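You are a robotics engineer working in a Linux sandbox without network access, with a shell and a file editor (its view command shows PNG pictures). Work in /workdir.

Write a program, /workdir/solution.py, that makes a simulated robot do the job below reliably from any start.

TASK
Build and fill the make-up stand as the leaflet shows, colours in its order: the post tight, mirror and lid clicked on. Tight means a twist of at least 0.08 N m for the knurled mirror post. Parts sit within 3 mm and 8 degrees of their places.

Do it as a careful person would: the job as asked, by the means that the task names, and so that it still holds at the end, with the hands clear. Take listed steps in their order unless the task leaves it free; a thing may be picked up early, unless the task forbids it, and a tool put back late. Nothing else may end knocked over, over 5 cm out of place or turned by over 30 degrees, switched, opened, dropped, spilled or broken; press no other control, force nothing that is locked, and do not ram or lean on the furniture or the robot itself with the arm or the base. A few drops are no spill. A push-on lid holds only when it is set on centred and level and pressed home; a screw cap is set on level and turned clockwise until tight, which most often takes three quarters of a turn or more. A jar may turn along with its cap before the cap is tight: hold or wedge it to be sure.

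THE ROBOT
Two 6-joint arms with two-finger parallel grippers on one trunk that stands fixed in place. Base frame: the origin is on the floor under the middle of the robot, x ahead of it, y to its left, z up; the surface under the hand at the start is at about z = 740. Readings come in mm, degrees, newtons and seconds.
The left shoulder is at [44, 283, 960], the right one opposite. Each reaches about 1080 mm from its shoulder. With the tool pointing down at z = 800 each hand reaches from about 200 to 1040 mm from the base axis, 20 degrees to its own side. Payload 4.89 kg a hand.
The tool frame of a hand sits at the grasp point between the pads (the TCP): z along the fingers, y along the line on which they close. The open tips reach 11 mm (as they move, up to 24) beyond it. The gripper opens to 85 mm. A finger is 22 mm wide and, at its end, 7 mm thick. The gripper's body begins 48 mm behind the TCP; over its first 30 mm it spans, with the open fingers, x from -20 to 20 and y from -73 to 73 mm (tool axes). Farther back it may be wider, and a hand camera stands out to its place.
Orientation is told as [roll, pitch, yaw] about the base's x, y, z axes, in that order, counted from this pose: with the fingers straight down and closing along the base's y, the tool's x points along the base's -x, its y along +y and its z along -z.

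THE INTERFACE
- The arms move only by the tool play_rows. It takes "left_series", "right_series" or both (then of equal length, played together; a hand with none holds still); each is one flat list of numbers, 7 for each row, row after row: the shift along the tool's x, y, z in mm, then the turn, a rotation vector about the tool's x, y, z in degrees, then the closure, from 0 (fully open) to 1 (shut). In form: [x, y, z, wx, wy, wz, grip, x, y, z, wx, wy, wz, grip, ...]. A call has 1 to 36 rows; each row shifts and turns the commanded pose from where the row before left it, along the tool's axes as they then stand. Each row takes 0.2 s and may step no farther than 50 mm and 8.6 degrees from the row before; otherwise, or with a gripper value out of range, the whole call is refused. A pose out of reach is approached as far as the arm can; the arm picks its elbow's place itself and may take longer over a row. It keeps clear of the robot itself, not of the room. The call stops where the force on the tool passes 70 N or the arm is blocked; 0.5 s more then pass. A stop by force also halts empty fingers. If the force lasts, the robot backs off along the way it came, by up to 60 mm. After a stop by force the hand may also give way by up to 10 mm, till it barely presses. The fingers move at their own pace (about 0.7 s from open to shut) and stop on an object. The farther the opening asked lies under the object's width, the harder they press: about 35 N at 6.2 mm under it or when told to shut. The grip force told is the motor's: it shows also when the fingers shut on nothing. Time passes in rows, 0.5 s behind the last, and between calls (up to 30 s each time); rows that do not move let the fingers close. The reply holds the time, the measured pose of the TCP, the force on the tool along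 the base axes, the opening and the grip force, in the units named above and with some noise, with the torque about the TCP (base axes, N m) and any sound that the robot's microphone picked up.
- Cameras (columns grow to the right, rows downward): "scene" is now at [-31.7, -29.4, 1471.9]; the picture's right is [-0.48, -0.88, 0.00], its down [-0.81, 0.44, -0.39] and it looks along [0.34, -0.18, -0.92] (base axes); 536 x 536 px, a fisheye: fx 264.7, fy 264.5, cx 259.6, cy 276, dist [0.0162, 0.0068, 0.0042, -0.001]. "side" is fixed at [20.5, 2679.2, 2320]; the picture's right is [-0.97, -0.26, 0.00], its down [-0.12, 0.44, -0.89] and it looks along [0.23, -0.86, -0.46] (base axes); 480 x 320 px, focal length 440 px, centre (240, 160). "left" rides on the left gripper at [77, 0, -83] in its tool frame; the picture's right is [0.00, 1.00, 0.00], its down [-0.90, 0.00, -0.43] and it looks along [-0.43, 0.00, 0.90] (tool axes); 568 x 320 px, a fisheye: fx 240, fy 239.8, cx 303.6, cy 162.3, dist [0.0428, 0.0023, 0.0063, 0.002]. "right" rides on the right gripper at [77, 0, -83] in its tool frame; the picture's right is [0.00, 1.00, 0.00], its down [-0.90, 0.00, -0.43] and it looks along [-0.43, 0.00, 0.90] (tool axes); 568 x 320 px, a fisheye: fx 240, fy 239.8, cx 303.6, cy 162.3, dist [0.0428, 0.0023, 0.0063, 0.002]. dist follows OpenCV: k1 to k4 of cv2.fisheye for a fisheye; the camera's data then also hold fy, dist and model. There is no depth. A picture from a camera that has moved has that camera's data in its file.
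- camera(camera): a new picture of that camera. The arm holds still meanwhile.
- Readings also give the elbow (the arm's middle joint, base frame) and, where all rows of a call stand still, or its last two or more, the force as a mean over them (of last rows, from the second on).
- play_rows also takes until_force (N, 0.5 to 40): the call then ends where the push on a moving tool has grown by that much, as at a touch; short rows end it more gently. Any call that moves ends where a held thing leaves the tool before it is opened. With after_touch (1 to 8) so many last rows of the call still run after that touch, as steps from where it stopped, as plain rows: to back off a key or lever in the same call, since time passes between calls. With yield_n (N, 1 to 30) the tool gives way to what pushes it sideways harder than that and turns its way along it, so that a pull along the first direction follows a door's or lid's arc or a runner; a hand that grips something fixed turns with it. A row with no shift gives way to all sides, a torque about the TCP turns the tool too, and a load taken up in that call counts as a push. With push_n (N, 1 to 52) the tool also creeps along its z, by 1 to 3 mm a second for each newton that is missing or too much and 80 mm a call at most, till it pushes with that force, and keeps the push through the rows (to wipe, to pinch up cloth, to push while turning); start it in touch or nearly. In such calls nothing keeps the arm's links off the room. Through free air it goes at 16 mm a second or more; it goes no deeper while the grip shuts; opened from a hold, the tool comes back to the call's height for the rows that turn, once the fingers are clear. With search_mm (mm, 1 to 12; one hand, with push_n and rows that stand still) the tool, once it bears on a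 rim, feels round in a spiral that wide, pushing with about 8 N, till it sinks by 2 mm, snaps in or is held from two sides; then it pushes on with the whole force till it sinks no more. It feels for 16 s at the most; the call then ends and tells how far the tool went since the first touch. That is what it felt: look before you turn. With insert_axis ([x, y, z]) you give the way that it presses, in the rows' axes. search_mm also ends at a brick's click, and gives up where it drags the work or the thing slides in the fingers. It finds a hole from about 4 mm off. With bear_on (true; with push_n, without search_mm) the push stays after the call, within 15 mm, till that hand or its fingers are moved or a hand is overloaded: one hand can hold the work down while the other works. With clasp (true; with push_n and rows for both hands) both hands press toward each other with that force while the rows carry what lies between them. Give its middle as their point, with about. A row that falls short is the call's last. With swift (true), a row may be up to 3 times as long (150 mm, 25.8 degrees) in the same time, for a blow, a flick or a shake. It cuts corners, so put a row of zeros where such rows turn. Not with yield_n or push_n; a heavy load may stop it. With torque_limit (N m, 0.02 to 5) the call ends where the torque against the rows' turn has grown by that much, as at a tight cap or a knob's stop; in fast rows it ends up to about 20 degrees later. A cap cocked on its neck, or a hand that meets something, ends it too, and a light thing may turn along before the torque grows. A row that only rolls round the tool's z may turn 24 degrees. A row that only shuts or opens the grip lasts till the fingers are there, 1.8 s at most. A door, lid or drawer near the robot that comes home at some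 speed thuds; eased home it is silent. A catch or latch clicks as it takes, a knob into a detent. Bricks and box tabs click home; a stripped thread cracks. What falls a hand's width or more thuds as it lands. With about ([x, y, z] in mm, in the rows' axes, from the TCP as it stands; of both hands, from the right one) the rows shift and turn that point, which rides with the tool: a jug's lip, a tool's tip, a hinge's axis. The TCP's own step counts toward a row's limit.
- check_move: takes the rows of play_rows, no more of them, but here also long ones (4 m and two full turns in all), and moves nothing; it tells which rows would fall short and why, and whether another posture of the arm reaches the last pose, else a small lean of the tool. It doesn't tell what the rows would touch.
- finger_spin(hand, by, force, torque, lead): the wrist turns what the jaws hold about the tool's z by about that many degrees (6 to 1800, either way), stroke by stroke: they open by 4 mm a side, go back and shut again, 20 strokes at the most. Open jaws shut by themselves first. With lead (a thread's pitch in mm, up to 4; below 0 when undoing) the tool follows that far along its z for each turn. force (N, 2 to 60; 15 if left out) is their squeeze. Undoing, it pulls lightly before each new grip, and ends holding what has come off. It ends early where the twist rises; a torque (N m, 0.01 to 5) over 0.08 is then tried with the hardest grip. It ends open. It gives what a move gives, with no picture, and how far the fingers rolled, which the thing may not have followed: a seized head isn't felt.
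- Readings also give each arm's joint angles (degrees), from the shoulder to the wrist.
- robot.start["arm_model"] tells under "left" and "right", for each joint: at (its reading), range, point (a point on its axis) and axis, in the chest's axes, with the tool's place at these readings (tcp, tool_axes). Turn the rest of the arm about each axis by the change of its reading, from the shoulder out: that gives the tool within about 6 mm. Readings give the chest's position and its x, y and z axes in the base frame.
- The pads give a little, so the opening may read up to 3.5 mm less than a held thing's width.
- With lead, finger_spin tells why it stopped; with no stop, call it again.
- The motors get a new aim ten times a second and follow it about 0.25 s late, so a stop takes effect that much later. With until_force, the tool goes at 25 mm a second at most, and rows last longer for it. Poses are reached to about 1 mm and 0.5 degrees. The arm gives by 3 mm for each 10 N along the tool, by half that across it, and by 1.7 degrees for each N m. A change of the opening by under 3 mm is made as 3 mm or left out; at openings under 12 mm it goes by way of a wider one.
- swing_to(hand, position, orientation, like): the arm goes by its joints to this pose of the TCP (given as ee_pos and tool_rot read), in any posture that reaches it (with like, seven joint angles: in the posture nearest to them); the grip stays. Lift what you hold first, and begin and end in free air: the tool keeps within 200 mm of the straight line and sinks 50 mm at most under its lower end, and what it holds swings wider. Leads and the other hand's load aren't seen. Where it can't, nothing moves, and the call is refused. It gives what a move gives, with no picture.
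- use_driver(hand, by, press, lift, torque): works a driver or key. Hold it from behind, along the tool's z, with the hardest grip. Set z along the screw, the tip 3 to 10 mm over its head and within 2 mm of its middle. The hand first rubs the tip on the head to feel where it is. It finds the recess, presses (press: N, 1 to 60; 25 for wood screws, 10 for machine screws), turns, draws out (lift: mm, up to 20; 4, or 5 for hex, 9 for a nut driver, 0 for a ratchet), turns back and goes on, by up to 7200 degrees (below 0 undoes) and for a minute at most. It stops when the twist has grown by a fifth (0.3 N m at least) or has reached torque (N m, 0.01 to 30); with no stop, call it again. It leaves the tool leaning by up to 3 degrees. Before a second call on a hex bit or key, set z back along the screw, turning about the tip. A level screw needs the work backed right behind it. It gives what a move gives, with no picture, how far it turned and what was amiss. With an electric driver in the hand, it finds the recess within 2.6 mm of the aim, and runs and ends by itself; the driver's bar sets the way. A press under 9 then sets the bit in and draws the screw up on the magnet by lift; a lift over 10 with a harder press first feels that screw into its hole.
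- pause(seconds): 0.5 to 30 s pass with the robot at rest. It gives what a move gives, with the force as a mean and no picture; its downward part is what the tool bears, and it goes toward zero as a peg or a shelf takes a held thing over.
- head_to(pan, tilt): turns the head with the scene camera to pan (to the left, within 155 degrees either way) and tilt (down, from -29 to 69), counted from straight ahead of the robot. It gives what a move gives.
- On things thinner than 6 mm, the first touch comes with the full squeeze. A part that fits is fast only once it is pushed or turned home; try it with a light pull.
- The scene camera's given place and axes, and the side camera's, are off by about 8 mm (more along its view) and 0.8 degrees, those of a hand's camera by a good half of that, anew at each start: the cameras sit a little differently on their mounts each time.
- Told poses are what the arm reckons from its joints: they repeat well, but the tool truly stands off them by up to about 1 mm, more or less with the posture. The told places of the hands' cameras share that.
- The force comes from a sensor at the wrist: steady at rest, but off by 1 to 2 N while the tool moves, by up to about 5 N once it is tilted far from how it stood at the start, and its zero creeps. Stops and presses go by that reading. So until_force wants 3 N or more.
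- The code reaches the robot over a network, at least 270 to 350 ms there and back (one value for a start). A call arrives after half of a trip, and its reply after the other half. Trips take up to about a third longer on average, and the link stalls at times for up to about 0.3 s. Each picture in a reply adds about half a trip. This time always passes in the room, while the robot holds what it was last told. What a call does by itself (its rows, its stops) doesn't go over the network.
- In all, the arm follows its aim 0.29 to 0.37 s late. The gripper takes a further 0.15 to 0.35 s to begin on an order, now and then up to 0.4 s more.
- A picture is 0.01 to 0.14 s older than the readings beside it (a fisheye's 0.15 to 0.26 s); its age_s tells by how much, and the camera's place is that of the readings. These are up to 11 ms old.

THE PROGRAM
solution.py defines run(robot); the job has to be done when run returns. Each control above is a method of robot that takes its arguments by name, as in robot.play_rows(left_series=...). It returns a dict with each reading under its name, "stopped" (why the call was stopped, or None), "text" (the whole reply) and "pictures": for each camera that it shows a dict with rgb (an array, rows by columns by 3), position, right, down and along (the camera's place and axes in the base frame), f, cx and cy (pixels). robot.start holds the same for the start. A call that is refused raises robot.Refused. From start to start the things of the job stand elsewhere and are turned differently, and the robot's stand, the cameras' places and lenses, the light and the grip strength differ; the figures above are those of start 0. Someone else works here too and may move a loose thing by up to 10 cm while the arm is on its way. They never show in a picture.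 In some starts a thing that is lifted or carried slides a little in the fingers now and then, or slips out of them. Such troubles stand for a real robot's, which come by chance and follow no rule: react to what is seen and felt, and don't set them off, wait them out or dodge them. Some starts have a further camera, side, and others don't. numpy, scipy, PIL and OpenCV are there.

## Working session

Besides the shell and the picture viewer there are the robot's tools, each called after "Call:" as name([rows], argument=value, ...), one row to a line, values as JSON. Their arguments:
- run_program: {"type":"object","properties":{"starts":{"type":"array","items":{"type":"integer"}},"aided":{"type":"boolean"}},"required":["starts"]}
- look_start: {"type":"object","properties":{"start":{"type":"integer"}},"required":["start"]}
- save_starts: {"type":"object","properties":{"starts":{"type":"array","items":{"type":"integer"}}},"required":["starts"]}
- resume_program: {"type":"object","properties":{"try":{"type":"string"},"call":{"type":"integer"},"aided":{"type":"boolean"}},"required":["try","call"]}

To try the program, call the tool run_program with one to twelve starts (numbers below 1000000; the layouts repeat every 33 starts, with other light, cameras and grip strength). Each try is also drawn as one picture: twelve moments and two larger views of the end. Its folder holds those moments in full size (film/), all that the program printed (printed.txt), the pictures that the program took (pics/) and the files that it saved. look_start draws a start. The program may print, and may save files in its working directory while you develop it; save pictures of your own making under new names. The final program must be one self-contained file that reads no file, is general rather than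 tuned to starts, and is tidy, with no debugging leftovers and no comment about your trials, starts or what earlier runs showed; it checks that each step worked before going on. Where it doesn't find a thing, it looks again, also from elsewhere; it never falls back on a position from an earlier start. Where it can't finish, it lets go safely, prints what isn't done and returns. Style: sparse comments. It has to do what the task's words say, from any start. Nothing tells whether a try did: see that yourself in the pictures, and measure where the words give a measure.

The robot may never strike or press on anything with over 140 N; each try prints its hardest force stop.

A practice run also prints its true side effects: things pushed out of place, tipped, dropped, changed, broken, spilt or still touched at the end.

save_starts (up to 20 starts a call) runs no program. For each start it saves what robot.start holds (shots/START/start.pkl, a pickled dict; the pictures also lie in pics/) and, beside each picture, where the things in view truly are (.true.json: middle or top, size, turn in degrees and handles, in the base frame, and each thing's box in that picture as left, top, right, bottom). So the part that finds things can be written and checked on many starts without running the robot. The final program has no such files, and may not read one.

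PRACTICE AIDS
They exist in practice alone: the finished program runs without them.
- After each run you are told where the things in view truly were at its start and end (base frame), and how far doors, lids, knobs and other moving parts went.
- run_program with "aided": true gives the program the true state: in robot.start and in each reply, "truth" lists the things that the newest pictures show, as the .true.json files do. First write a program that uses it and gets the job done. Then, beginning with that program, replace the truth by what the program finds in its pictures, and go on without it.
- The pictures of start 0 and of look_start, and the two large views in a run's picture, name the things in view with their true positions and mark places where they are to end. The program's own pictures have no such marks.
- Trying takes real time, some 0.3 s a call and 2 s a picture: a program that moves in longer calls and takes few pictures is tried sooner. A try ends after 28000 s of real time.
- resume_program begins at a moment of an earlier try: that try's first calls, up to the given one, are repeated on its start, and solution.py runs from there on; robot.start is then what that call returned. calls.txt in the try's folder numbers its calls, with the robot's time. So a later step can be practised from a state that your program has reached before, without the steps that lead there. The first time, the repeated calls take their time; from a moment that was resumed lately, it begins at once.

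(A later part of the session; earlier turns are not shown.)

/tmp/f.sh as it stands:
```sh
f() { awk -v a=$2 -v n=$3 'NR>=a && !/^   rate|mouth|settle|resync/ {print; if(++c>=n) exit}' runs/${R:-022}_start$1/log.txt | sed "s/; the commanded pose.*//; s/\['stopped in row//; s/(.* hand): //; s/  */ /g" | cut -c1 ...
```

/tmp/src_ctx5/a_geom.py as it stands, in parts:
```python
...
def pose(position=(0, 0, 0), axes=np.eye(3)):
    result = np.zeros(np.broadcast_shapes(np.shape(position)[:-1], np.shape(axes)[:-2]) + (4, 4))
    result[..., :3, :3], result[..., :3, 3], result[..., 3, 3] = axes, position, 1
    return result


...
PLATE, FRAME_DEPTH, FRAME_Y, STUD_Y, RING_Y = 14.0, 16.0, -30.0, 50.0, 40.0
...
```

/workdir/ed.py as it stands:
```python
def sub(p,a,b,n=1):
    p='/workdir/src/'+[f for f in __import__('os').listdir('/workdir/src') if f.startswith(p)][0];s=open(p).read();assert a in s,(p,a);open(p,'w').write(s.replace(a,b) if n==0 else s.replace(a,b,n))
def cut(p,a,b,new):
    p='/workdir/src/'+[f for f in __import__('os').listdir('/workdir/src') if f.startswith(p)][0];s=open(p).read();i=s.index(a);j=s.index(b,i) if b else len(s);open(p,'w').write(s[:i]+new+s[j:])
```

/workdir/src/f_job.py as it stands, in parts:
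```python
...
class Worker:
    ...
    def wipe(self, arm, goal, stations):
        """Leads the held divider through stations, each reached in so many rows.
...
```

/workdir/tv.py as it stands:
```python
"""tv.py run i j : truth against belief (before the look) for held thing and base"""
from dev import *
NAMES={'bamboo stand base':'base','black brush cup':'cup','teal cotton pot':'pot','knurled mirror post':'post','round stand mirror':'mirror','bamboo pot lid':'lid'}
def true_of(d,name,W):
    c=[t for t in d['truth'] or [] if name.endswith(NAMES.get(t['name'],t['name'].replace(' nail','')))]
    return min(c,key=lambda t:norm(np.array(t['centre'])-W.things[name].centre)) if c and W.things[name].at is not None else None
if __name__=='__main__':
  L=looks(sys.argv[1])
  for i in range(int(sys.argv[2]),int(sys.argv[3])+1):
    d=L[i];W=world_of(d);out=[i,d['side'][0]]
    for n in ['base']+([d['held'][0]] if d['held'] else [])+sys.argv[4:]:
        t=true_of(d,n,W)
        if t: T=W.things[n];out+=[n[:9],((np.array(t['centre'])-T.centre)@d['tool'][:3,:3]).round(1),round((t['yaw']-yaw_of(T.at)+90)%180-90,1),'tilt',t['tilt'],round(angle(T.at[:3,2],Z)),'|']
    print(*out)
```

```bash
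cd /workdir; . /tmp/f.sh; R=036; f 2087 160 24; f 2087 210 20; f 2087 292 18; grep -h "lowered" runs/036_*/log.txt | awk '{print $4}' | tr -d ']' | sort -n | tr '\n' ' '; grep -n "def touch_down" -A22 src/f_job.py | cut -c1-170; sed -n 296,345p src/f_job.py | cut -c1-190
```

```text
locate rack 0.87 (array([823., 409., 749.]), 0)
 elsewhere 0.54 0.54 [-0.34 -0.11 0. ]
 track rack 0.54 [-0.33 -0.11 -0. ]
 gripped 4.1 [-0.19 0.08 -0.33] [ 0. -0.3 0.4]
place second short divider left 2.2 yaw -53 [835.34 54.46 754. ]
 look 38 left 544.9 [845.7 40.1 846.6]
 track base 0.61 [-0.01 0.31 -0. ]
 look 39 left 549.3 [845.8 40.3 829.7]
 track base 0.62 [0.22 0.15 0. ]
 wiped (7, 7) [0.49 0.35 6.7 ] [ 0.01 -0.35 13.1 ] [-0.11 0.16 0.01]
 left 568.5 [840.2 35.4 821.6] [-1.1 -0.4 1.1] 4.1 []
 lowered [ -0.26 -7.58 -13.1 ]
 lowered [ 0. 0. -12.8] [-1.2 -0.9 14.6]
TROUBLE the second short divider does not bear on the frame
place second short divider left 0.9 yaw 0 [760. 240. 740.]
 look 40 left 585.7 [778.1 240. 802.6]
 look 41 left 589.6 [777.9 239. 785.8]
 left 596.2 [778. 239.6 778.6] [-0.7 -0.4 1. ] 4.1 []
 lowered [ 0.19 0.59 -0.1 ]
 look 42 left 605.3 [753.9 226.7 929.9]
 look 43 left 611.2 [745. 244.2 929.4]
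 look 44 left 617.1 [760.9 255.2 930. ]
 notch [0.84 0.78]
locate second short divider 1.08 (array([760., 240., 753.]), 0)

 seated first short divider 0.58 0.47 [-0.35 -0.19 -0.44] 0.8
pick second short divider left 3.2 tilt 0 yaw 0 [777.68 240.58 778.04]
 look 51 left 684.5 [777.6 241. 813.3]
 track second short divider 0.87 [ 0.05 0.48 -0. ]
 notch [0.87 0.87]
 gripped 4.1 [0.03 1.05 0.14] [-1.4 -0.5 0.6]
place second short divider left 1.8 yaw -53 [835.51 54.71 754. ]
 look 52 left 703.5 [845.7 40.9 845.6]
 track base 0.63 [-0.05 0.41 -0. ]
 look 53 left 707.9 [846.3 40.8 829. ]
 track base 0.6 [ 0.13 -0. 0. ]
 wiped (7, 7) [-0.1 0.37 6.43] [-0.79 -1.27 12.6 ] [ 0.12 -0.17 0.02]
 left 726.9 [852.9 45. 821. ] [-0.5 0.1 1.7] 4.1 []
 lowered [ -0.44 8.24 -12.97]
 lowered [ 0. 0. -12.87] [-1.1 -1.2 14.3]
TROUBLE the second short divider does not bear on the frame
place second short divider left 0.9 yaw 0 [760. 240. 740.]
 look 54 left 744.1 [777.8 239.8 802.4]
 look 55 left 748.0 [777.9 239.8 785.6]
 left 754.5 [777.6 238.8 778.1] [-0.6 -0.3 0.9] 4.1 []

locate rack 0.74 (array([823., 410., 749.]), 0)
 elsewhere 0.54 0.54 [-0.07 -0.02 0. ]
 track rack 0.54 [-0.07 -0.02 -0. ]
 gripped 4.1 [-0.27 0.33 0.07] [-0.9 -0.7 1.4]
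place third short divider left 2.3 yaw -53 [891.83 99.79 754. ]
 look 74 left 1013.3 [881.3 114.2 846.4]
 track base 0.67 [-0.17 0.08 0. ]
 look 75 left 1017.6 [880.6 114.5 828.8]
 track base 0.65 [ 0.36 -0.04 0. ]
 wiped (7, 7) [0.78 1.07 7.8 ] [-0. -1.61 13.01] [-0.17 -0.29 0. ]
 left 1036.6 [875.7 109.3 821.4] [-1.2 -0.5 1.7] 4.1 []
 lowered [ -0.42 -6.93 -13.3 ]
 lowered [ 0. 0. -12.8] [-2.4 -1. 13.7]
TROUBLE the third short divider does not bear on the frame
place third short divider left 0.9 yaw 0 [760. 240. 740.]
 look 76 left 1053.8 [741.8 240.1 802.1]
 look 77 left 1057.7 [741.9 239.2 785.6]
 left 1062.7 [741.7 239.2 778.4] [-0.7 0.1 1.5] 4.1 []

-9.8 -9.09 -8.43 -8.36 -7.74 -7.68 -7.67 -7.58 -7.48 -7.47 -6.93 -6.6 -5.87 -4.66 -3.88 -3.83 -3.74 -3.67 -3.56 -2.84 -2.78 -1.97 -1.62 -1.57 -1.49 -1.39 -1.2 -1.12 -1.1 -1.1 -1.09 -1.05 -0.91 -0.9 -0.87 -0.85 -0.83 -0.75 -0.75 -0.68 -0.67 -0.66 -0.64 -0.63 -0.63 -0.59 -0.57 -0.57 -0.56 -0.54 -0.54 -0.53 -0.53 -0.53 -0.52 -0.47 -0.47 -0.46 -0.46 -0.46 -0.43 -0.42 -0.4 -0.4 -0.38 -0.38 -0.37 -0.37 -0.35 -0.35 -0.35 -0.34 -0.34 -0.33 -0.33 -0.33 -0.33 -0.32 -0.31 -0.31 -0.3 -0.3 -0.3 -0.29 -0.29 -0.29 -0.29 -0.28 -0.27 -0.27 -0.26 -0.26 -0.26 -0.25 -0.25 -0.23 -0.23 -0.22 -0.22 -0.22 -0.22 -0.21 -0.21 -0.21 -0.21 -0.2 -0.2 -0.2 -0.16 -0.16 -0.14 -0.14 -0.14 -0.14 -0.13 -0.12 -0.11 -0.1 -0.1 -0.1 -0.1 -0.1 -0.1 -0.1 -0.09 -0.09 -0.08 -0.08 -0.06 -0.05 -0.05 -0.04 -0.04 -0.04 -0.04 -0.03 -0.02 -0.01 -0.01 -0.01 -0. -0. -0. -0. -0. -0. 0. 0. 0. 0. 0. 0. 0. 0. 0. 0. 0. 0. 0. 0. 0. 0. 0. 0. 0. 0. 0. 0. 0. 0. 0. 0. 0. 0.01 0.01 0.03 0.04 0.04 0.05 0.06 0.06 0.07 0.08 0.08 0.08 0.09 0.09 0.1 0.1 0.1 0.1 0.1 0.1 0.1 0.1 0.1 0.1 0.1 0.1 0.1 0.1 0.11 0.12 0.12 0.12 0.12 0.12 0.13 0.13 0.13 0.14 0.15 0.15 0.17 0.18 0.19 0.2 0.2 0.2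 0.2 0.2 0.2 0.2 0.2 0.2 0.2 0.2 0.2 0.2 0.2 0.21 0.21 0.21 0.22 0.24 0.25 0.28 0.29 0.29 0.3 0.3 0.3 0.3 0.3 0.3 0.3 0.32 0.32 0.34 0.34 0.35 0.35 0.36 0.38 0.4 0.43 0.45 0.45 0.46 0.48 0.5 0.5 0.54 0.55 0.56 0.56 0.58 0.59 0.6 0.61 0.62 0.62 0.64 0.68 0.7 0.77 0.86 0.94 1. 1.05 1.12 1.3 4.05 4.31 6.91 6.99 7.65 7.66 7.73 7.9 7.92 8.17 8.21 8.24 8.49 8.5 8.58 284:    def touch_down(self, arm, home, force=4):
285-        """Lowers the hand till it bears, and gives how far above home that is."""
286-        if not arm.go(shifted(arm.aim, -((arm.aim - home)[2, 3] + 30) * Z), step=1.2, until_force=force):
287-            raise Trouble("the hand finds no support")
288-        log("  lowered", (inv(home) @ arm.at)[:3, 3])  #D
289-        return (arm.at - home)[2, 3]
290-
291-    def sink(self, arm, home, limit):
292-        """Lowers the held thing till it bears, and feels for the way in if that is too high up."""
293-        if self.touch_down(arm, home) > limit:
294-            arm.bear_down(np.array([arm.aim] * 2), push_n=9, search_mm=4)
295-            if (arm.at - home)[2, 3] > limit:
296-                raise Trouble(f"the {arm.held.name} does not go in")
297-
298-    def wipe(self, arm, goal, stations):
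299-        """Leads the held divider through stations, each reached in so many rows.
300-
301-        A station gives the heights of the near and the far end over the frame, the shifts along and across,
302-        and how wide the divider wipes along, across, and with its far end."""
303-        half, end = arm.held.shape.high[0], np.sign(arm.grasp[0, 0])
304-        counts, *columns = np.array(stations, float).T
305-        rows = np.arange(1, counts.sum() + 1)
306-        near, far, along, across, *widths = (np.interp(rows, np.cumsum(counts), column) for column in columns)
                raise Trouble(f"the {arm.held.name} does not go in")

    def wipe(self, arm, goal, stations):
        """Leads the held divider through stations, each reached in so many rows.

        A station gives the heights of the near and the far end over the frame, the shifts along and across,
        and how wide the divider wipes along, across, and with its far end."""
        half, end = arm.held.shape.high[0], np.sign(arm.grasp[0, 0])
        counts, *columns = np.array(stations, float).T
        rows = np.arange(1, counts.sum() + 1)
        near, far, along, across, *widths = (np.interp(rows, np.cumsum(counts), column) for column in columns)
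        stir, sway, swing = (width * np.sin(2 * np.pi * rows / period) for width, period in zip(widths, (12, 14, 17)))
        shifts = np.c_[end * (along + stir), across + sway + swing / 2, FRAME_DEPTH + (near + far) / 2]
        turns = np.degrees(end * np.c_[0 * rows, far - near, -swing] / (2 * half))
        if arm.play(goal @ pose(shifts, rot(turns)) @ arm.grasp, until_force=18):
            raise Trouble(f"the {arm.held.name} does not go in")
        log("  wiped", stations[-1][1:3], (inv(arm.aim) @ arm.at)[:3, 3] * (-end, 1, -1), arm.force @ arm.at[:3, :3] * (-end, 1, -1), end * (np.array(arm.reading[arm.side + "_ft_torque"]) @ 

    def slot_in(self, arm, goal, crossing):
        """Levels a divider on the frame beside its grooves, then eases it in: near end, far end, middle."""
        if crossing:
            self.wipe(arm, goal, [(0, 21, 21, 0, 0, 0, 0, 0), (6, 18, 18, 0, 8, 2.6, 0, 0), (42, 10, 10, 0, 8, 2.6, 0, 0),
                                  (24, 7, 7, 0, 8, 0.3, 0, 0)])
        else:
            self.wipe(arm, goal, [(0, 7, 7, 0, 0, 0, 0, 0), (6, 7, 7, 0, 8, 0, 0, 0)])
        level = goal @ pose(FRAME_DEPTH * Z) @ arm.grasp
        self.touch_down(arm, level)
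        arm.go(shifted(arm.aim, -8.5 * Z), step=1)
        slid = (arm.at - level)[2, 3]
        log("  lowered", np.array([0, 0, -slid]), arm.force)  #D
        arm.go(shifted(arm.aim, ((arm.at - arm.aim)[2, 3] + 2) * Z), step=3)
        if not -3.5 < slid < 9:
            raise Trouble(f"the {arm.held.name} does not bear on the frame")
        arm.grasp, play = pose(slid * Z) @ arm.grasp, 2.5 if crossing else 3.4
        self.wipe(arm, goal, [(0, 2, 2, 0, 8, 0, 0, 0), (10, 1.5, 5, 0, 0, 0, 0, 0), (3, 1.5, 5, 0, 0, 0, 2, 0),
                              (18, 0.5, 5, -2.4, 0, 0, 2, 0), (32, -2.5, 3, -play, 0, 0, 2, 0),
                              (21, -2.5, 2.5, play, 0, 0, 1.8, 0), (14, -1.8, 1.5, play, 0, 0, 0.4, 0),
                              (8, -1.8, 0, play + 0.2, 0, 0, 0, 2.5), (43, -1.8, -2.2, play + 0.5, 0, 0, 0, 2.5),
                              (4, -2, -2.4, play, 0, 1.2, 1.2, 1.5), (58, -4.5, -4.5, play - 0.5, 0, 1.8, 1.6, 2),
                              (5, -5, -5, play - 0.5, 0, 0, 0, 0)])
        if self.touch_down(arm, goal @ arm.grasp) > 3.3:
            raise Trouble(f"the {arm.held.name} does not go in")

    def click(self, arm, steps):
        """Presses down, a little harder with each step, and tells whether a snap was heard."""
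        for _ in range(steps):
            arm.go(shifted(arm.aim, -2 * Z), step=1)
            log("  press", arm.at[:3, 3], arm.force)  #D
            if "snap" in arm.heard or arm.force[2] > 42:
                break
```

```bash
cd /workdir; export OMP_NUM_THREADS=1; grep -n "patience" src/*.py | cut -c1-140; cat dv3.py | head -40; cat dv2.py | head -30
```

```text
src/a_geom.py:33:    """A step did not work out; the job looks again and retries, as often as its patience allows."""
src/a_geom.py:34:    patience = 8
src/a_geom.py:43:    patience = 3
src/g_job.py:291:                if troubles[str(trouble)] >= getattr(trouble, "patience", 3):
from tv import *
import re
for run in sys.argv[1:]:
  for dn in sorted(glob.glob(f'runs/{run}*')):
    L=looks(dn[5:]);lines=open(dn+'/log.txt').read().split('\n');cur=None;out=[]
    for k,l in enumerate(lines):
        if l.startswith('place'): cur=l if 'short divider' in l and '754' in l[-10:] else None
        if l.startswith('  look'): i=int(l.split()[1])
        if cur and l.startswith('  wiped (7'):
            d=L[i];W=world_of(d);n=d['held'][0];T=W.things[n]
            b=true_of(d,'base',W);A=d['tool'][:3,:3];g=(inv(T.at)@d['tool'])[0,3]
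            b2=next((t for j in range(i+1,i+4) for t in L[j]['truth'] if 'base' in t['name']),None)
            nxt=[x for x in lines[k:k+10] if x.startswith(('  wiped','  lowered','TROUBLE'))]
            if b and b2:
              m=(np.array(b2['centre'])-b['centre'])@T.at[:3,:3]*np.array([np.sign(g),1,1])
              out.append(f"{n[:2]}({m[0]:.0f},{m[1]:.0f},{b2['yaw']-b['yaw']:.0f})"+('MISS' if 'TROUBLE' in ''.join(nxt) else ''))
            cur=None
    print(dn[5:],*out)
"""dv2.py runs : each short divider insertion with its true errors and the readings"""
from tv import *
import re
for run in sys.argv[1:]:
  for dn in sorted(glob.glob(f'runs/{run}*')):
    L=looks(dn[5:]);lines=open(dn+'/log.txt').read().split('\n');cur=None
    for k,l in enumerate(lines):
        if l.startswith('place'): cur=l if 'short divider' in l and '754' in l[-10:] else None
        if l.startswith('  look'): i=int(l.split()[1])
        if cur and l.startswith('  wiped (7'):
            d=L[i];W=world_of(d);n=d['held'][0];T=W.things[n];v=view_of(d);v.hand.at=d['tool']
            W.carrier={W.things[a]:W.things[b] for a,b in d['carriers'].items()}
            W.refine(W.base,[v]);T.taken_from=d['held'][1]
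            t,b,ld=true_of(d,n,W),true_of(d,'base',W),true_of(d,'long divider',W);A=d['tool'][:3,:3]
            g=(inv(d['tool'])@T.at)[:3,3]
            if not(t and b and ld): cur=None;continue
            s=np.array([-np.sign(-g[0]*(inv(d['tool'])@T.at)[0,0]**0),1,1])
            e=(np.array(t['centre'])-T.centre)@A;eb=(np.array(b['centre'])-W.base.centre)@A;el=(np.array(ld['centre'])-W.things['long divider'].centre)@A
            nxt=[x for x in lines[k:k+10] if x.startswith(('  wiped','  lowered','TROUBLE'))]
            print(dn[5:].replace('_start',' '),n[:3],'x',round(g[0]),'e',e.round(1),'b',eb[:2].round(1),'l',el[:2].round(1),'yaw',round((t['yaw']-yaw_of(T.at)-b['yaw']+yaw_of(W.base.at)+90)%180-90,1),'piv',t['tilt'],re.sub(' +',' ',' '.join(x[9:].split(']')[0].split('[')[-1] for x in nxt if x.startswith('  wiped (-5'))),'MISS' if 'TROUBLE' in ''.join(nxt) else '');cur=None
```

```bash
cd /workdir; export OMP_NUM_THREADS=1; time python dv2.py 036 2>&1 | cut -c1-160
```

```text
036 168 fir x -18 e [ 0.3 -0.5  0.6] b [ 1.1 -0.2] l [ 1.2 -0.1] yaw -0.2 piv 0 0.05 0.6 0.14 
036 168 sec x 18 e [ 1.3 -0.5  0.6] b [ 1.1 -0.3] l [ 1.1 -0.2] yaw -0.1 piv 0 -0.04 0.21 0.14 
036 168 thi x 18 e [ 1.1 -0.4 -0. ] b [ 0.8 -0.7] l [ 0.8 -0.6] yaw -0.2 piv 0 -0.52 0.32 -0.16 
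036 2030 fir x 19 e [-1.5  1.7  0.1] b [-0.2  1.4] l [-0.2  1.1] yaw 0.2 piv 0  0.56 0.89 -0.06 
036 2030 sec x 19 e [-1.7  1.2 -0.1] b [0.1 0.9] l [0.1 1.5] yaw -0.1 piv 0  0.41 0.8 -0.06 
036 2030 thi x 19 e [-1.5  1.5  0. ] b [-0.   1.3] l [-0.   0.9] yaw 0.0 piv 0 0.73 0.91 0.44 MISS
036 2030 thi x 18 e [-0.4  1.5 -0.1] b [-0.2  1.1] l [-0.2  0.7] yaw 0.1 piv 0 -0.49 0.89 -0.26 
036 2031 fir x -18 e [-0.5  0.2 -0. ] b [-0.8  1. ] l [-1.1  0.8] yaw -0.2 piv 0  0.02 0.29 -0.26 
036 2031 sec x -18 e [-0.9  1.1 -0.3] b [-0.9  0.4] l [-1.   1.2] yaw 0.0 piv 0  0.07 -0.25 -0.06 
036 2031 thi x 18 e [-1.5  0.2  0.4] b [-1.3  1.2] l [-0.6  0.9] yaw -0.2 piv 0  0.27 -0.34 0.24 
036 2047 fir x 18 e [ 0.8 -0.4 -0.1] b [ 2. -1.] l [ 1.9 -1.1] yaw 0.7 piv 0  0.4 -0.94 0.64 
036 2047 sec x 19 e [ 0.9 -0.7  2. ] b [ 1.1 -0.8] l [ 1.1 -0.9] yaw 0.7 piv 3  0.56 -0.94 -0.26 
036 2047 thi x 19 e [ 0.3 -0.6  0. ] b [ 1.3 -0.7] l [ 1.3 -0.8] yaw 1.0 piv 0  0.64 -0.82 0.24 
036 2051 fir x 18 e [-0.5  1.3 -0. ] b [-0.7  1.7] l [-0.7  1.3] yaw 0.1 piv 0  0.77 0.26 -0.16 
036 2051 sec x 18 e [-1.   1.3  0.1] b [-0.4  1.7] l [-0.4  1.3] yaw -0.2 piv 0  0.69 -0.23 0.24 
036 2051 thi x 18 e [-0.7  1.8 -0.6] b [-0.7  1.4] l [-0.7  0.9] yaw 0.2 piv 0 0.34 0.08 0.24 
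036 2053 fir x 17 e [-1.4 -1.1  0. ] b [ 0.2 -1. ] l [ 0.7 -1.5] yaw -0.4 piv 0 -0.85 0.72 -0.66 
036 2053 sec x 18 e [-1.3 -0.7  2.1] b [-0.1 -0.4] l [ 0.5 -0.9] yaw -0.1 piv 3 -1.03 0.29 0.74 MISS
036 2053 sec x 18 e [0.2 0.2 0.6] b [ 0.1 -0.5] l [1.  0.5] yaw 0.1 piv 0 -0.03 -0.15 -0.16 
036 2053 thi x -19 e [-1.3 -0.6  0.2] b [ 0.2 -1.4] l [ 0.8 -1.7] yaw -0.3 piv 0  MISS
036 2053 thi x 19 e [0.  0.3 0.9] b [-0.1 -0.5] l [-0.1  0.3] yaw 0.5 piv 1 -0.53 -0.09 0.14 
036 2087 fir x -17 e [ 0.6 -0.5  0.2] b [-1.  -0.5] l [-1.  -0.5] yaw 0.2 piv 0 -0.51 0.07 -0.16 
036 2087 sec x 18 e [ 0.6 -1.1  0.2] b [-1.4 -0.6] l [-1.4 -0.5] yaw -0.1 piv 0  MISS
036 2087 sec x 18 e [ 0.  -1.3  0.1] b [-1.6 -0.7] l [-1.6 -0.6] yaw -0.2 piv 1  MISS
036 2087 sec x 18 e [-0.8 -0.7 -0. ] b [-1.2 -0.5] l [-1.2 -0.4] yaw -0.0 piv 1  0.01 0.53 -0.06 
036 2087 thi x -18 e [ 1.2 -0.8  0.6] b [-1.1 -1. ] l [-1.1 -0.9] yaw 0.8 piv 2  MISS
036 2087 thi x -18 e [-0.9 -0.2 -0.4] b [-1.5 -1.3] l [-0.7 -0.6] yaw 0.1 piv 0  0.39 0.66 -0.16 
036 2100 fir x -18 e [-1.8 -0.1  0.1] b [-0.7 -0.6] l [-0.6  0.2] yaw 0.1 piv 0 0.02 0.2 0.44 
036 2100 sec x 18 e [-2.   0.7  0.6] b [-1.   0.3] l [-1.8  0.1] yaw 0.9 piv 179  MISS
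036 2100 sec x 18 e [ 1.   0.8 -2.3] b [ 1.5 -0.7] l [1.3 0.4] yaw 0.8 piv 4  MISS
036 2100 sec x 9 e [0.5 0.2 0.5] b [ 1.2 -0.2] l [1.  0.7] yaw 0.2 piv 0  0.24 -0.47 0.34 
036 2100 thi x -18 e [-1.2  0.3 -0.2] b [-1.2  0.4] l [-1.   0.4] yaw 0.0 piv 0 0.3 0.28 0.14 
036 2108 fir x 19 e [ 1.4  0.6 -0.5] b [1.4 0.6] l [1.6 1.1] yaw -0.8 piv 0  0.29 -0.59 0.04 
036 2108 sec x 18 e [ 1.1  0.  -0.2] b [0.9 0.6] l [ 1.3 -0. ] yaw 0.1 piv 0  0.86 -0.27 0.34 
036 2108 thi x 18 e [ 1.1  1.1 -0.6] b [1.3 1.4] l [0.7 0.5] yaw 0.1 piv 0  0.94 -0.22 0.44 
036 2115 fir x -18 e [ 0.8  0.5 -0.3] b [ 0.4 -0.7] l [0.4 0.3] yaw 0.3 piv 0  0.13 -0.32 0.24 
036 2115 sec x 18 e [ 0.5 -1.  -0.1] b [1.1 0.3] l [0.1 0.3] yaw 0.1 piv 0 0.04 0.01 0.44 
036 2115 thi x 18 e [ 0.  -1.2 -0.2] b [ 0.8 -0.3] l [ 0.8 -0.2] yaw 0.0 piv 0  0.14 -0.13 -0.16 
real	0m10.481s
user	0m10.259s
sys	0m0.126s
```

```bash
cd /workdir; . /tmp/f.sh; R=036; grep -n "TROUBLE\|knocked" runs/036_start2030/log.txt runs/036_start2031/log.txt runs/036_start2100/log.txt | cut -c1-120; n=$(grep -n "no room" runs/036_start2030/log.txt | cut -d: -f1); f 2030 $((n-12)) 24; n=$(grep -n "knocked" runs/036_start2031/log.txt | cut -d: -f1); f 2031 $((n-10)) 24; grep -n '"knocked"' -B14 -A8 src/*.py | cut -c1-170
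```

```text
runs/036_start2030/log.txt:184:TROUBLE the third short divider does not go in
runs/036_start2030/log.txt:327:TROUBLE the right hand has no room there
runs/036_start2031/log.txt:537:TROUBLE the red lipstick is not where it was
runs/036_start2031/log.txt:710:knocked pot -0.4278340793147301
runs/036_start2100/log.txt:144:TROUBLE the second short divider slipped out of the fingers
runs/036_start2100/log.txt:260:TROUBLE the second short divider does not bear on the frame
runs/036_start2100/log.txt:332:TROUBLE the second short divider does not bear on the frame
runs/036_start2100/log.txt:380:TROUBLE the second short divider slipped out of the fingers
 in hand 0.64 slide 0.0 swing 0 unslid 0.64 0.45 [-0.12 -0.07 -0.18] [ 0.02 -0.02 -0. ]
 left 1256.5 [896.9 243.9 832. ] [ 1.2 -0.5 1.6] 48.0 []
 lowered [ 0.16 -0.11 -0.26]
 look 74 left 1261.8 [896.8 243.7 876.9]
 track base 0.65 [ 0.02 -0.09 0. ]
 seated cup 0.6 0.24 [ 0.04 -0.39 -0.3 ] 0.2
pick pot right 7.7 tilt 45 yaw 40 [979.23 41.12 784.03]
TROUBLE the right hand has no room there
pick pot right 9.2 tilt 45 yaw -125 [980.79 39.72 784.03]
 look 75 right 1287.7 [981.2 40.1 824.8]
 track pot 0.85 [-1.04 0.9 0. ]
 gripped 46.8 [ 0.08 0.17 -0.3 ] [ 0.3 -0.3 1.7]
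place pot right 4.1 yaw -75 [ 900. -180. 740.]
 look 76 right 1307.2 [ 901.5 -188.5 808.5]
 in hand 0.87 slide 0.0 swing 0 unslid 0.87 0.68 [ 0.31 -0.86 0.04] [-0.01 -0.01 -0.02]
 look 77 right 1311.9 [ 902.4 -187.9 791.5]
 in hand 0.87 slide 0.0 swing 0 unslid 0.87 0.71 [ 0.2 -0.09 -0.04] [-0.01 -0. -0.01]
 right 1319.2 [ 903.6 -188.1 784. ] [ 0.4 -0.3 2.2] 46.8 []
 lowered [-0.1 0.43 -0.2 ]
pick pot right 3.4 tilt 15 yaw 0 [ 897.06 -180. 786.96]
 look 78 right 1330.4 [ 896.5 -179.8 830.8]
locate pot 0.94 (array([ 901., -180., 767.]), 0)
 elsewhere 0.55 0.55 [ 1.25 -0.15 -0. ]
 track pot 0.55 [ 1.24 -0.15 -0. ]

locate purple lipstick 0.67 (array([878., 119., 790.]), 0)
 look 117 left 1862.1 [870.3 106.4 888. ]
 look 118 left 1867.8 [863.5 124.4 862.9]
 look 119 left 1876.0 [880.4 134.1 863.2]
locate purple lipstick 0.71 (array([878., 119., 790.]), 0)
knocked pot -0.4278340793147301
locate pot 0.01 (array([798., 187., 781.]), 1)

src/f_job.py-87-        if best[1] is None:
src/f_job.py-88-            raise Missing(f"the {thing.name} can't be found")
src/f_job.py-89-        world.put(thing, best[1])
src/f_job.py-90-
src/f_job.py-91-    def review_carriers(self, views, spot):
src/f_job.py-92-        for carrier in self.world.base, self.world.rack:
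src/f_job.py-93-            if norm((carrier.centre - spot)[:2]) < 130 + carrier.shape.size and self.world.refine(carrier, views) < FOUND:
src/f_job.py-94-                self.find(carrier)
src/f_job.py-95-
src/f_job.py-96-    def review_parts(self, views, spot, *known):
src/f_job.py-97-        """Notes what has been knocked out of place round a spot."""
src/f_job.py-98-        world = self.world
src/f_job.py-99-        for thing in filter(is_round, world.scene(*known, *(arm.held for arm in self.arms))):
src/f_job.py-100-            if norm(thing.centre - spot) < 250 and world.colour_score(thing, views) < -0.2:
src/f_job.py:101:                log("knocked", thing.name, world.colour_score(thing, views))  #D
src/f_job.py-102-                before = thing.at
src/f_job.py-103-                if world.locate(thing, views, (thing.centre, 250), True, [before]) < SURE:
src/f_job.py-104-                    thing.at = before
src/f_job.py-105-                    if thing not in world.carrier:
src/f_job.py-106-                        world.lose(thing)
src/f_job.py-107-                elif mismatch(thing, thing.at, before)[0] > 4:
src/f_job.py-108-                    world.carrier.pop(thing, None)
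src/f_job.py-109-
```

```bash
cd /workdir; . /tmp/f.sh; R=036; f 2031 675 60; grep -n "def approve" -A32 src/g_job.py | cut -c1-170; grep -n "def sits" -A26 src/*.py | cut -c1-190
```

```text
 seated cup 0.6 0.4 [-0.37 -0.17 -0.96] 0.3
 seated pot 0.4 -0.6 [-0.5 1.11 -0.14] 1.7
 seated lid 0.81 0.87 [ 0.1 -0.33 0.01] 2.4
 seated red polish 0.67 0.24 [-0.25 0.67 0.69] 0.8
 seated orange polish 0.71 0.46 [ 0.02 -0.68 0.96] 0.5
 seated pink polish 0.72 0.35 [-0.24 1.03 0.72] 0.4
 seated purple polish 0.68 0.18 [-1.35 0.93 0.4 ] 1.0
 seated red lipstick 0.52 0.27 [0.54 1.86 0.1 ] 0.6
 seated orange lipstick 0.55 0.46 [-0.13 0.27 0.67] 0.6
 seated pink lipstick 0.47 0.52 [-0.66 0.87 0.73] 0.1
 seated purple lipstick 0.5 0.03 [-2.67 0.5 -0.16] 0.1
 look 111 left 1808.5 [871.1 107.6 879.8]
 look 112 left 1814.2 [865.1 125.6 880.3]
 look 113 left 1821.2 [881.4 135.7 880.4]
 seated purple lipstick 0.47 0.17 [-2.52 0.97 0.42] 0.3
 look 114 left 1834.0 [870. 105.5 929.8]
 look 115 left 1839.7 [863.2 124.1 929.7]
 look 116 left 1845.5 [880.1 134.1 930. ]
locate purple lipstick 0.67 (array([878., 119., 790.]), 0)
 look 117 left 1862.1 [870.3 106.4 888. ]
 look 118 left 1867.8 [863.5 124.4 862.9]
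 look 119 left 1876.0 [880.4 134.1 863.2]
locate purple lipstick 0.71 (array([878., 119., 790.]), 0)
knocked pot -0.4278340793147301
locate pot 0.01 (array([798., 187., 781.]), 1)

213:    def approve(self, thing, views=()):
214-        """Counts a part as done if it is seen in its place, from all round if need be."""
215-        world, at = self.world, thing.at
216-        world.carrier[thing] = world.base
217-        if not (views and self.sits(thing, views)):
218-            thing.at = at
219-            views = self.look_round(thing.centre, 880) or views
220-            if not (views and world.refine(world.base, views) > FOUND and self.sits(thing, views)):
221-                self.find(thing, [thing.at])
222-                if not self.in_place(thing):
223-                    return
224-                world.carrier[thing] = world.base
225-        if kind(thing) in ("divider", "post", "mirror"):
226-            thing.at = aligned(thing, self.seats[thing].at, thing.at)
227-
228-    def recover(self, thing):
229-        """Finds a part that has fallen. One that has dropped neatly into its place may stay there."""
230-        seat = self.seats[thing]
231-        self.find(thing, [at for at in (thing.taken_from, seat.at) if at is not None])
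232-        if thing is self.undone()[0] and not seat.catch and self.in_place(thing):
233-            self.approve(thing)
234-
235-    def advance(self, thing):
236-        """Takes one step towards having a part in its place."""
237-        world, seat, arm, divider = self.world, self.seats[thing], self.holder(), kind(thing) == "divider"
238-        if arm and (arm.held is not thing or self.misses >= (1 if divider else 2)):
239-            self.misses = 0
240-            self.put_down(arm)
241-            return self.inspect(["divider"]) if divider else None  # one that jams may lift the others
242-        for part in self.undone():
243-            if part.at is None:
244-                return self.recover(part)
245-        if not arm:
src/g_job.py:202:    def sits(self, thing, views):
src/g_job.py-203-        """Whether the pictures show a part in its place."""
src/g_job.py-204-        world, start, ideas = self.world, thing.at, []
src/g_job.py-205-        for rise in (0, 8, 16) if kind(thing) == "divider" else (0,):
src/g_job.py-206-            thing.at = shifted(start, rise * Z)
src/g_job.py-207-            ideas.append((world.refine(thing, views, SETTLED, (4, 3, 2)) - rise / 200, thing.at))
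src/g_job.py-208-        edges, thing.at = max(ideas, key=lambda idea: idea[0])
src/g_job.py-209-        world.check_ends(thing, views)
src/g_job.py-210-        log("  seated", thing.name, round(edges, 2), round(world.colour_score(thing, views), 2), apply(inv(self.seats[thing].at) @ thing.at, thing.shape.centre) - thing.shap
src/g_job.py-211-        return edges + world.colour_score(thing, views) / 2 > 0.1 and self.in_place(thing)
src/g_job.py-212-
src/g_job.py-213-    def approve(self, thing, views=()):
src/g_job.py-214-        """Counts a part as done if it is seen in its place, from all round if need be."""
src/g_job.py-215-        world, at = self.world, thing.at
src/g_job.py-216-        world.carrier[thing] = world.base
src/g_job.py-217-        if not (views and self.sits(thing, views)):
src/g_job.py-218-            thing.at = at
src/g_job.py-219-            views = self.look_round(thing.centre, 880) or views
src/g_job.py-220-            if not (views and world.refine(world.base, views) > FOUND and self.sits(thing, views)):
src/g_job.py-221-                self.find(thing, [thing.at])
src/g_job.py-222-                if not self.in_place(thing):
src/g_job.py-223-                    return
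src/g_job.py-224-                world.carrier[thing] = world.base
src/g_job.py-225-        if kind(thing) in ("divider", "post", "mirror"):
src/g_job.py-226-            thing.at = aligned(thing, self.seats[thing].at, thing.at)
src/g_job.py-227-
src/g_job.py-228-    def recover(self, thing):
```

```bash
cd /workdir; . /tmp/f.sh; R=036; grep -n "def in_place" -A10 src/*.py | cut -c1-190; n=$(grep -n "^pick purple lipstick" runs/036_start2031/log.txt | head -1| cut -d: -f1); f 2031 $((n)) 30; n=$(grep -n "^pick red lipstick" runs/036_start2031/log.txt | tail -1| cut -d: -f1); f 2031 $((n)) 22; cat fin.py
```

```text
src/g_job.py:198:    def in_place(self, thing):
src/g_job.py-199-        goal = self.seats[thing].at
src/g_job.py-200-        return norm((thing.centre - apply(goal, thing.shape.centre)) * (1, 1, 0.7)) < 2.6 and mismatch(thing, thing.at, goal)[1] < 6
src/g_job.py-201-
src/g_job.py-202-    def sits(self, thing, views):
src/g_job.py-203-        """Whether the pictures show a part in its place."""
src/g_job.py-204-        world, start, ideas = self.world, thing.at, []
src/g_job.py-205-        for rise in (0, 8, 16) if kind(thing) == "divider" else (0,):
src/g_job.py-206-            thing.at = shifted(start, rise * Z)
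src/g_job.py-207-            ideas.append((world.refine(thing, views, SETTLED, (4, 3, 2)) - rise / 200, thing.at))
src/g_job.py-208-        edges, thing.at = max(ideas, key=lambda idea: idea[0])
pick purple lipstick right 9.2 tilt 30 yaw 7 [ 885.46 -291.42 812.02]
 look 104 right 1704.9 [ 885.3 -291.2 846.8]
 track purple lipstick 0.8 [ 1.9 -0.67 -0. ]
 gripped 20.5 [0.47 0.43 0.21] [ 0.8 1.2 -0.8]
place purple lipstick right 5.9 yaw 82 [880.1 121.21 754. ]
 look 105 right 1727.1 [878.5 109.8 879.4]
locate base 0.24 (array([831., 109., 755.]), 0)
 elsewhere 0.49 0.2 [ 5.39 35.16 -0. ]
 track base 0.49 [ 0.13 -0.4 0. ]
 in hand 0.95 slide 0.0 swing 0 unslid 0.95 0.43 [-0.04 0.65 -0.11] [ 0.04 0.01 -0.08]
 look 106 right 1735.2 [879.4 109.7 862.5]
locate base 0.27 (array([825., 74., 755.]), 0)
 elsewhere 0.45 0.45 [-0.11 0.48 -0. ]
 track base 0.45 [-0.13 0.5 0. ]
 in hand 0.87 slide 0.0 swing 0 unslid 0.87 0.32 [-0.43 -0.12 -0.38] [ 0.03 -0.09 -0.04]
 right 1751.1 [878.7 108.9 825.5] [0.7 0.4 0.1] 20.5 []
 lowered [ 0.17 0.22 -0.74]
 look 107 right 1756.1 [878.9 108.8 870. ]
locate base 0.26 (array([825., 74., 755.]), 0)
 elsewhere 0.48 0.48 [ 0.15 -0. -0. ]
 track base 0.48 [0.12 0.01 0. ]
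 seated purple lipstick 0.86 0.07 [-0.74 0.19 -1. ] 0.2
 look 108 left 1778.4 [846.3 57.5 925. ]
 look 109 left 1784.1 [841.7 76.1 899.7]
 look 110 left 1789.9 [859. 84.5 924.7]
 seated mirror 0.46 0.49 [-1.37 -0.5 -1.77] 1.2
 seated cup 0.6 0.4 [-0.37 -0.17 -0.96] 0.3
 seated pot 0.4 -0.6 [-0.5 1.11 -0.14] 1.7
 seated lid 0.81 0.87 [ 0.1 -0.33 0.01] 2.4
 seated red polish 0.67 0.24 [-0.25 0.67 0.69] 0.8

pick red lipstick right 4.4 tilt 14 yaw 13 [ 757.95 -299.45 806.66]
 look 92 right 1508.0 [ 757.9 -299.1 850.7]
 track red lipstick 0.7 [-0.19 -0.11 -0. ]
 gripped 20.8 [ 0.14 0.7 -0.12] [ 0.7 -0.1 0.6]
place red lipstick right 3.3 yaw 158 [865.27 13.96 754. ]
 look 93 right 1529.0 [861.8 15.3 874.3]
locate base 0.73 (array([825., 74., 755.]), 0)
 elsewhere 0.46 0.46 [ 0.77 0.09 -0. ]
 track base 0.46 [ 0.77 0.09 -0. ]
 in hand 0.44 slide -4.5 swing 0 unslid 0.36 0.04 [ 0.96 0.6 -4.55] [-0.02 -0.05 -0.01]
 look 94 right 1536.9 [862.4 15.6 852.4]
locate base 0.73 (array([825., 74., 755.]), 0)
 elsewhere 0.46 0.46 [-0.29 -0.12 -0. ]
 track base 0.46 [-0.26 -0.11 0. ]
 in hand 0.58 slide 0.0 swing 0 unslid 0.58 0.24 [-0.03 0.1 -0.04] [-0.01 -0.01 -0.01]
 right 1549.0 [862.2 15.5 821.1] [0.5 1.1 0.5] 20.8 []
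 lowered [ 1.38 -0.04 -5.84]
 look 95 right 1554.6 [862.2 15.5 865.7]
locate base 0.76 (array([825., 74., 755.]), 0)
 elsewhere 0.51 0.51 [-0.04 0.25 -0. ]
 track base 0.51 [-0.04 0.25 -0. ]
 seated red lipstick 0.56 0.3 [-0.11 1.31 0.31] 0.3

"""fin.py runs : final true offsets (aided runs) and those seen"""
from tv import *
import re
for run in sys.argv[1:]:
  for dn in sorted(glob.glob(f'runs/{run}*')):
    lines=[l for l in open(dn+'/log.txt') if l.startswith('  seated')][-17:]
    seen={re.match(r'  seated ([a-z ]+) ',l)[1]:np.array(re.search(r'\[(.*)\]',l)[1].split(),float) for l in lines}
    print(dn[5:],' '.join(f"{n.split()[0][:3]}{v[:2].round(1)}" for n,v in seen.items() if 'lips' in n),'worst other',max((round(norm(v[:2]),1),n) for n,v in seen.items() if 'lips' not in n))
```

```bash
cd /workdir; sed -n 150,283p src/f_job.py | grep -v "#D" | cut -c1-170
```

```text
            arm.go(shifted(arm.aim, 0.8 * Z))
        elif kind(thing) == "divider" and grasp.width > 4 and arm.go(shifted(tool, -4 * Z), step=1.2, until_force=4):
            arm.go(shifted(arm.aim, 1.5 * Z))
        arm.grip(grasp.width - 7)
        slip = (inv(tool) @ arm.at)[:3, 3]
        if not max(grasp.width - 4, 2) < arm.width < grasp.width + 2.5:
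            arm.grip(grasp.opening)
            raise Trouble(f"the fingers missed the {thing.name}")
        arm.grasp = grasp.tool @ pose(slip * (1, 0, 1))

    def take_hold(self, thing, way):
        """Looks from over the carrier's load and again from over the thing, then takes hold of it."""
        world, arm, tool = self.world, way.arm, thing.at @ way.grasp.tool
        tips, back = apply(tool, (0, 0, tip_reach(way.grasp.width)))[2], backwards(tool)
        high, low = (max(35, max(map(top_of, things)) + 15 - tips) for things in (world.group(world.carrier.get(thing, thing)), [thing]))
        arm.opening = way.grasp.opening
        for rise in (high, low) if high > low + 30 else (low,):
            arm.move(arm.within_reach(shifted(tool, rise * back)))
            self.watch(arm, thing)
        tool = thing.at @ way.grasp.tool
        try:
            arm.go(shifted(tool, 0.8 * low * back))
            self.close_on(arm, thing, way.grasp)
        except Trouble:
            arm.barred.append(tool)
            arm.upset = tool[:3, 3]
            if thing not in (world.base, world.rack):
                thing.taken_from = thing.at
                world.lose(thing)
            raise

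    def pick(self, thing, way):
        self.take_hold(thing, way)
        self.world.carrier.pop(thing, None)
        way.arm.held, thing.taken_from, self.misses = thing, thing.at, 0
        way.arm.back_off(25)

    def slide(self, carrier, site):
        way = plan(self.arms, carrier, carrier.at, site)
        if not way:
            raise Trouble(f"the {carrier.name} can't be taken hold of")
        self.take_hold(carrier, way)
        arm = way.arm
        arm.play(between(carrier.at, site, 5, 2) @ arm.grasp, until_force=20)
        self.world.put(carrier, arm.at @ inv(arm.grasp))
        self.world.put(carrier, standing(*carrier.at[:2, 3], yaw_of(carrier.at)))
        arm.grip(way.grasp.opening)
        arm.back_off(60)
        self.track(arm.look(), carrier)

    def drag(self, thing, arm, tool, shift):
        arm.grip(0)
        arm.move(shifted(tool, 35 * Z))
        self.watch(arm, thing)
        arm.go(shifted(tool, 10 * Z), step=5, until_force=6)
        self.touch_down(arm, tool)
        arm.bear_down(shifted(arm.aim, np.linspace(0, 1, 36)[:, None] * shift), push_n=6)
        thing.at = shifted(thing.at, shift)
        arm.back_off(40)

    def hand_over(self, thing, give, meeting, take):
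        giver, taker = give.arm, take.arm
        self.pick(thing, give)
        giver.move(meeting @ giver.grasp)
        taker.opening = take.grasp.opening
        try:
            taker.move(thing.at @ take.grasp.tool @ pose(-55 * Z))
            view, before = taker.look(), thing.at
            fit([view], [thing, giver.hand], [([thing], giver.at, (2, 2, 2, 2, 3, 2))], (7, 5, 3, 2))
            taker.go(thing.at @ take.grasp.tool @ pose(-40 * Z))
            self.close_on(taker, thing, take.grasp)
        except Trouble:
            taker.go(taker.aim @ pose(-50 * Z), step=10)
            taker.park()
            raise
        giver.release(give.grasp.opening)
        taker.held, thing.taken_from = thing, thing.at
        giver.go(giver.aim @ pose(-70 * Z), step=10)
        giver.park()

    def sight(self, arm, seat):
        """Measures the seat and the thing in the hand in one picture, and gives how far the thing has slid."""
        world, thing = self.world, arm.held
        view = self.watch(arm, seat.anchor) if seat.anchor else arm.look()
        if seat.anchor in world.carrier:
            world.refine(seat.anchor, [view], (1, 1, 0.01, 0.01, 0.01, 0.01), (4, 2, 2))
        before, points = thing.at, thing.shape.skin(12)[0]
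        world.locate_in_hand(thing, view)
        arm.grasp = inv(thing.at) @ arm.at
        return norm(apply(thing.at, points) - apply(before, points)).max()

    def hover(self, arm, seat, steepest):
        """Brings the held thing over its seat, and gives the turn in which it is to go in."""
        thing = arm.held
        for _ in range(3):
            costs = hold_costs(arm, thing, seat.at, Grasp(arm.grasp, arm.width, 0, None), steepest)
            if costs.min() == np.inf:
                raise NoWay(f"the {thing.name} can't be put there as it is held")
            costs += angle((seat.at @ turns_of(thing) @ arm.grasp)[:, :3, 0], arm.aim[:3, 0]) / 200
            turn = turns_of(thing)[costs.argmin()]
            arm.move(shifted(seat.at @ turn @ arm.grasp, (seat.entry + SAG + 8) * Z))
            if self.sight(arm, seat) < 5:
                arm.go(shifted(seat.at @ turn @ arm.grasp, (seat.entry + 7) * Z), step=3, until_force=6)
                if self.sight(arm, seat) < 3:
                    return turn
        raise Trouble(f"the {thing.name} keeps sliding in the fingers")

    def place(self, arm, seat, steepest=STEEPEST):
        thing, width = arm.held, arm.width
        turn, arm.heard = self.hover(arm, seat, steepest), ""
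        if seat.anchor and kind(thing) == "divider":
            self.slot_in(arm, seat.at @ turn, seat.entry > FRAME_DEPTH)
        else:
            home = seat.at @ turn @ arm.grasp
            arm.settle(shifted(home, (seat.entry + 4) * Z))
            self.sink(arm, home, min((seat.entry + seat.catch) / 2, seat.catch + 6) if seat.anchor else 12)
        threaded = seat.anchor and kind(thing) == "post"
        if threaded:
            self.screw(arm)
        fast = threaded or not seat.catch or self.click(arm, 7)
        if not fast and not self.misses:
            raise Trouble(f"the {thing.name} does not click on")
        arm.release(width + LEAVE_GAP)
        thing.at = seat.at @ turn
        arm.back_off(45)
        if not fast:
            self.push_home(arm, thing)
```

```bash
cd /workdir; cat x_div.py 2>/dev/null || cat src/x_div.py; cat build.sh; cat ed.py
```

```text
def run(robot):
    job = Job(robot); world = job.world
    job.take_stock(); job.persist(job.arrange)
    rng = np.random.default_rng(int(robot.start["left_ee_pos"][0]))
    parts = list(job.seats); out = []
    for thing, trials in zip(parts, (4, 5, 5, 5)):
        seat = job.seats[thing]
        for k in range(trials):
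            try:
                arm = job.holder()
                if not arm:
                    if thing.at is None: print(''.join(out), 'dropped'); return
                    way = plan(job.arms, thing, thing.at, seat.at, 35)
                    if not way: job.prepare(thing); continue
                    job.pick(thing, way); arm = way.arm
                turn = job.hover(arm, seat, 35)
                e = rng.uniform(-1, 1, 3) * (1.5, 1, 0.5)
                slide, piv = (rng.uniform(0, 3), rng.uniform(-3, 3)) if k % 2 else (0, 0)
                true = arm.grasp
                arm.grasp = true @ pose(12 * Z) @ pose(slide * Z, rot(piv * Y)) @ pose(-12 * Z)
                try:
                    job.slot_in(arm, seat.at @ turn @ standing(*e, 0), seat.entry > FRAME_DEPTH); res = "ok"
                except Trouble as t:
                    res = str(t)
                log("TRIAL", thing.name, res, e, round(slide, 1), round(piv, 1), arm.grasp[0, 3].round())
                out.append("+" if res == "ok" else "-")
                if arm.held:
                    arm.grasp = true
                    arm.go(shifted(arm.aim, 8 * Z), step=2); arm.back_off(30)
            except Trouble as t:
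                log("TROUBLE", t); job.withdraw()
        job.misses = 0
        for _ in range(6):
            if thing in job.undone() and thing.at is not None:
                try: job.advance(thing)
                except Trouble as t: log("TROUBLE", t); job.withdraw()
        if thing in job.undone(): break
    print("".join(out)); job.leave()
#!/bin/bash
# build.sh [final] [extra files]: concatenates src into solution.py
cd /workdir
if [ "$1" = final ]; then cat src/[a-x]_*.py | grep -v '#D$' > solution.py
else cat src/[a-x]_*.py "$@" > solution.py; fi
python -m py_compile solution.py && wc -l solution.py
def sub(p,a,b,n=1):
    p='/workdir/src/'+[f for f in __import__('os').listdir('/workdir/src') if f.startswith(p)][0];s=open(p).read();assert a in s,(p,a);open(p,'w').write(s.replace(a,b) if n==0 else s.replace(a,b,n))
def cut(p,a,b,new):
    p='/workdir/src/'+[f for f in __import__('os').listdir('/workdir/src') if f.startswith(p)][0];s=open(p).read();i=s.index(a);j=s.index(b,i) if b else len(s);open(p,'w').write(s[:i]+new+s[j:])
```

```bash
cd /workdir; python - <<'E'
from ed import *
cut('f_','        if crossing:\n            self.wipe(arm, goal, [(0, 21','        level = goal @ pose(FRAME_DEPTH','''        if crossing:
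            self.straddle(arm, goal)
        else:
            self.wipe(arm, goal, [(0, 7, 7, 0, 0, 0, 0, 0), (6, 7, 7, 0, 8, 0, 0, 0)])
''')
sub('f_','    def slot_in(self, arm, goal, crossing):','''    def straddle(self, arm, goal):
        """Wipes a short divider to and fro on the long one till its notch slips over it."""
        for width in 2.6, 4.5:
            self.wipe(arm, goal, [(0, 21, 21, 0, 8, 0, 0, 0), (6, 18, 18, 0, 8, width, 0, 0), (42, 10, 10, 0, 8, width, 0, 0),
                                  (24, 7, 7, 0, 8, 0.3, 0, 0)])
            if (arm.at - arm.aim)[2, 3] < 3.5:
                return

    def slot_in(self, arm, goal, crossing):''')
s=open('x_div.py').read()
s=s.replace('(4, 5, 5, 5)','(0, 4, 4, 4)').replace("e = rng.uniform(-1, 1, 3) * (1.5, 1, 0.5)","e = rng.uniform(-1, 1, 3) * (1, 0.7, 0.3); e[0] += np.sign(e[0]) * 1.8")
open('x_div2.py','w').write(s)
E
grep -h "wiped (7" runs/036_*/log.txt runs/028_*/log.txt | sed 's/\[ */[/; s/  */ /g' | awk '{print $6}' | tr -d ']' | sort -n | tr '\n' ' '; ./build.sh x_div2.py
```

```text
-1.25 -0.91 -0.7 -0.6 -0.6 -0.59 -0.58 -0.57 -0.5 -0.5 -0.5 -0.5 -0.46 -0.4 -0.4 -0.36 -0.34 -0.34 -0.31 -0.3 -0.3 -0.3 -0.28 -0.24 -0.23 -0.2 -0.2 -0.2 -0.2 -0.2 -0.2 -0.19 -0.19 -0.18 -0.11 -0.11 -0.1 -0.1 -0.1 -0.09 -0.09 -0.04 -0.01 -0. 0. 0. 0. 0.02 0.04 0.07 0.07 0.09 0.1 0.1 0.1 0.1 0.1 0.15 0.2 0.2 0.2 0.2 0.2 0.2 0.2 0.2 0.24 0.25 0.27 0.27 0.3 0.3 0.3 0.37 0.4 0.4 0.49 0.5 0.59 0.6 0.6 0.61 0.7 0.71 0.93 1.05 5.4 5.8 6.07 6.43 6.7 6.7 7.09 7.8 2309 solution.py
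```

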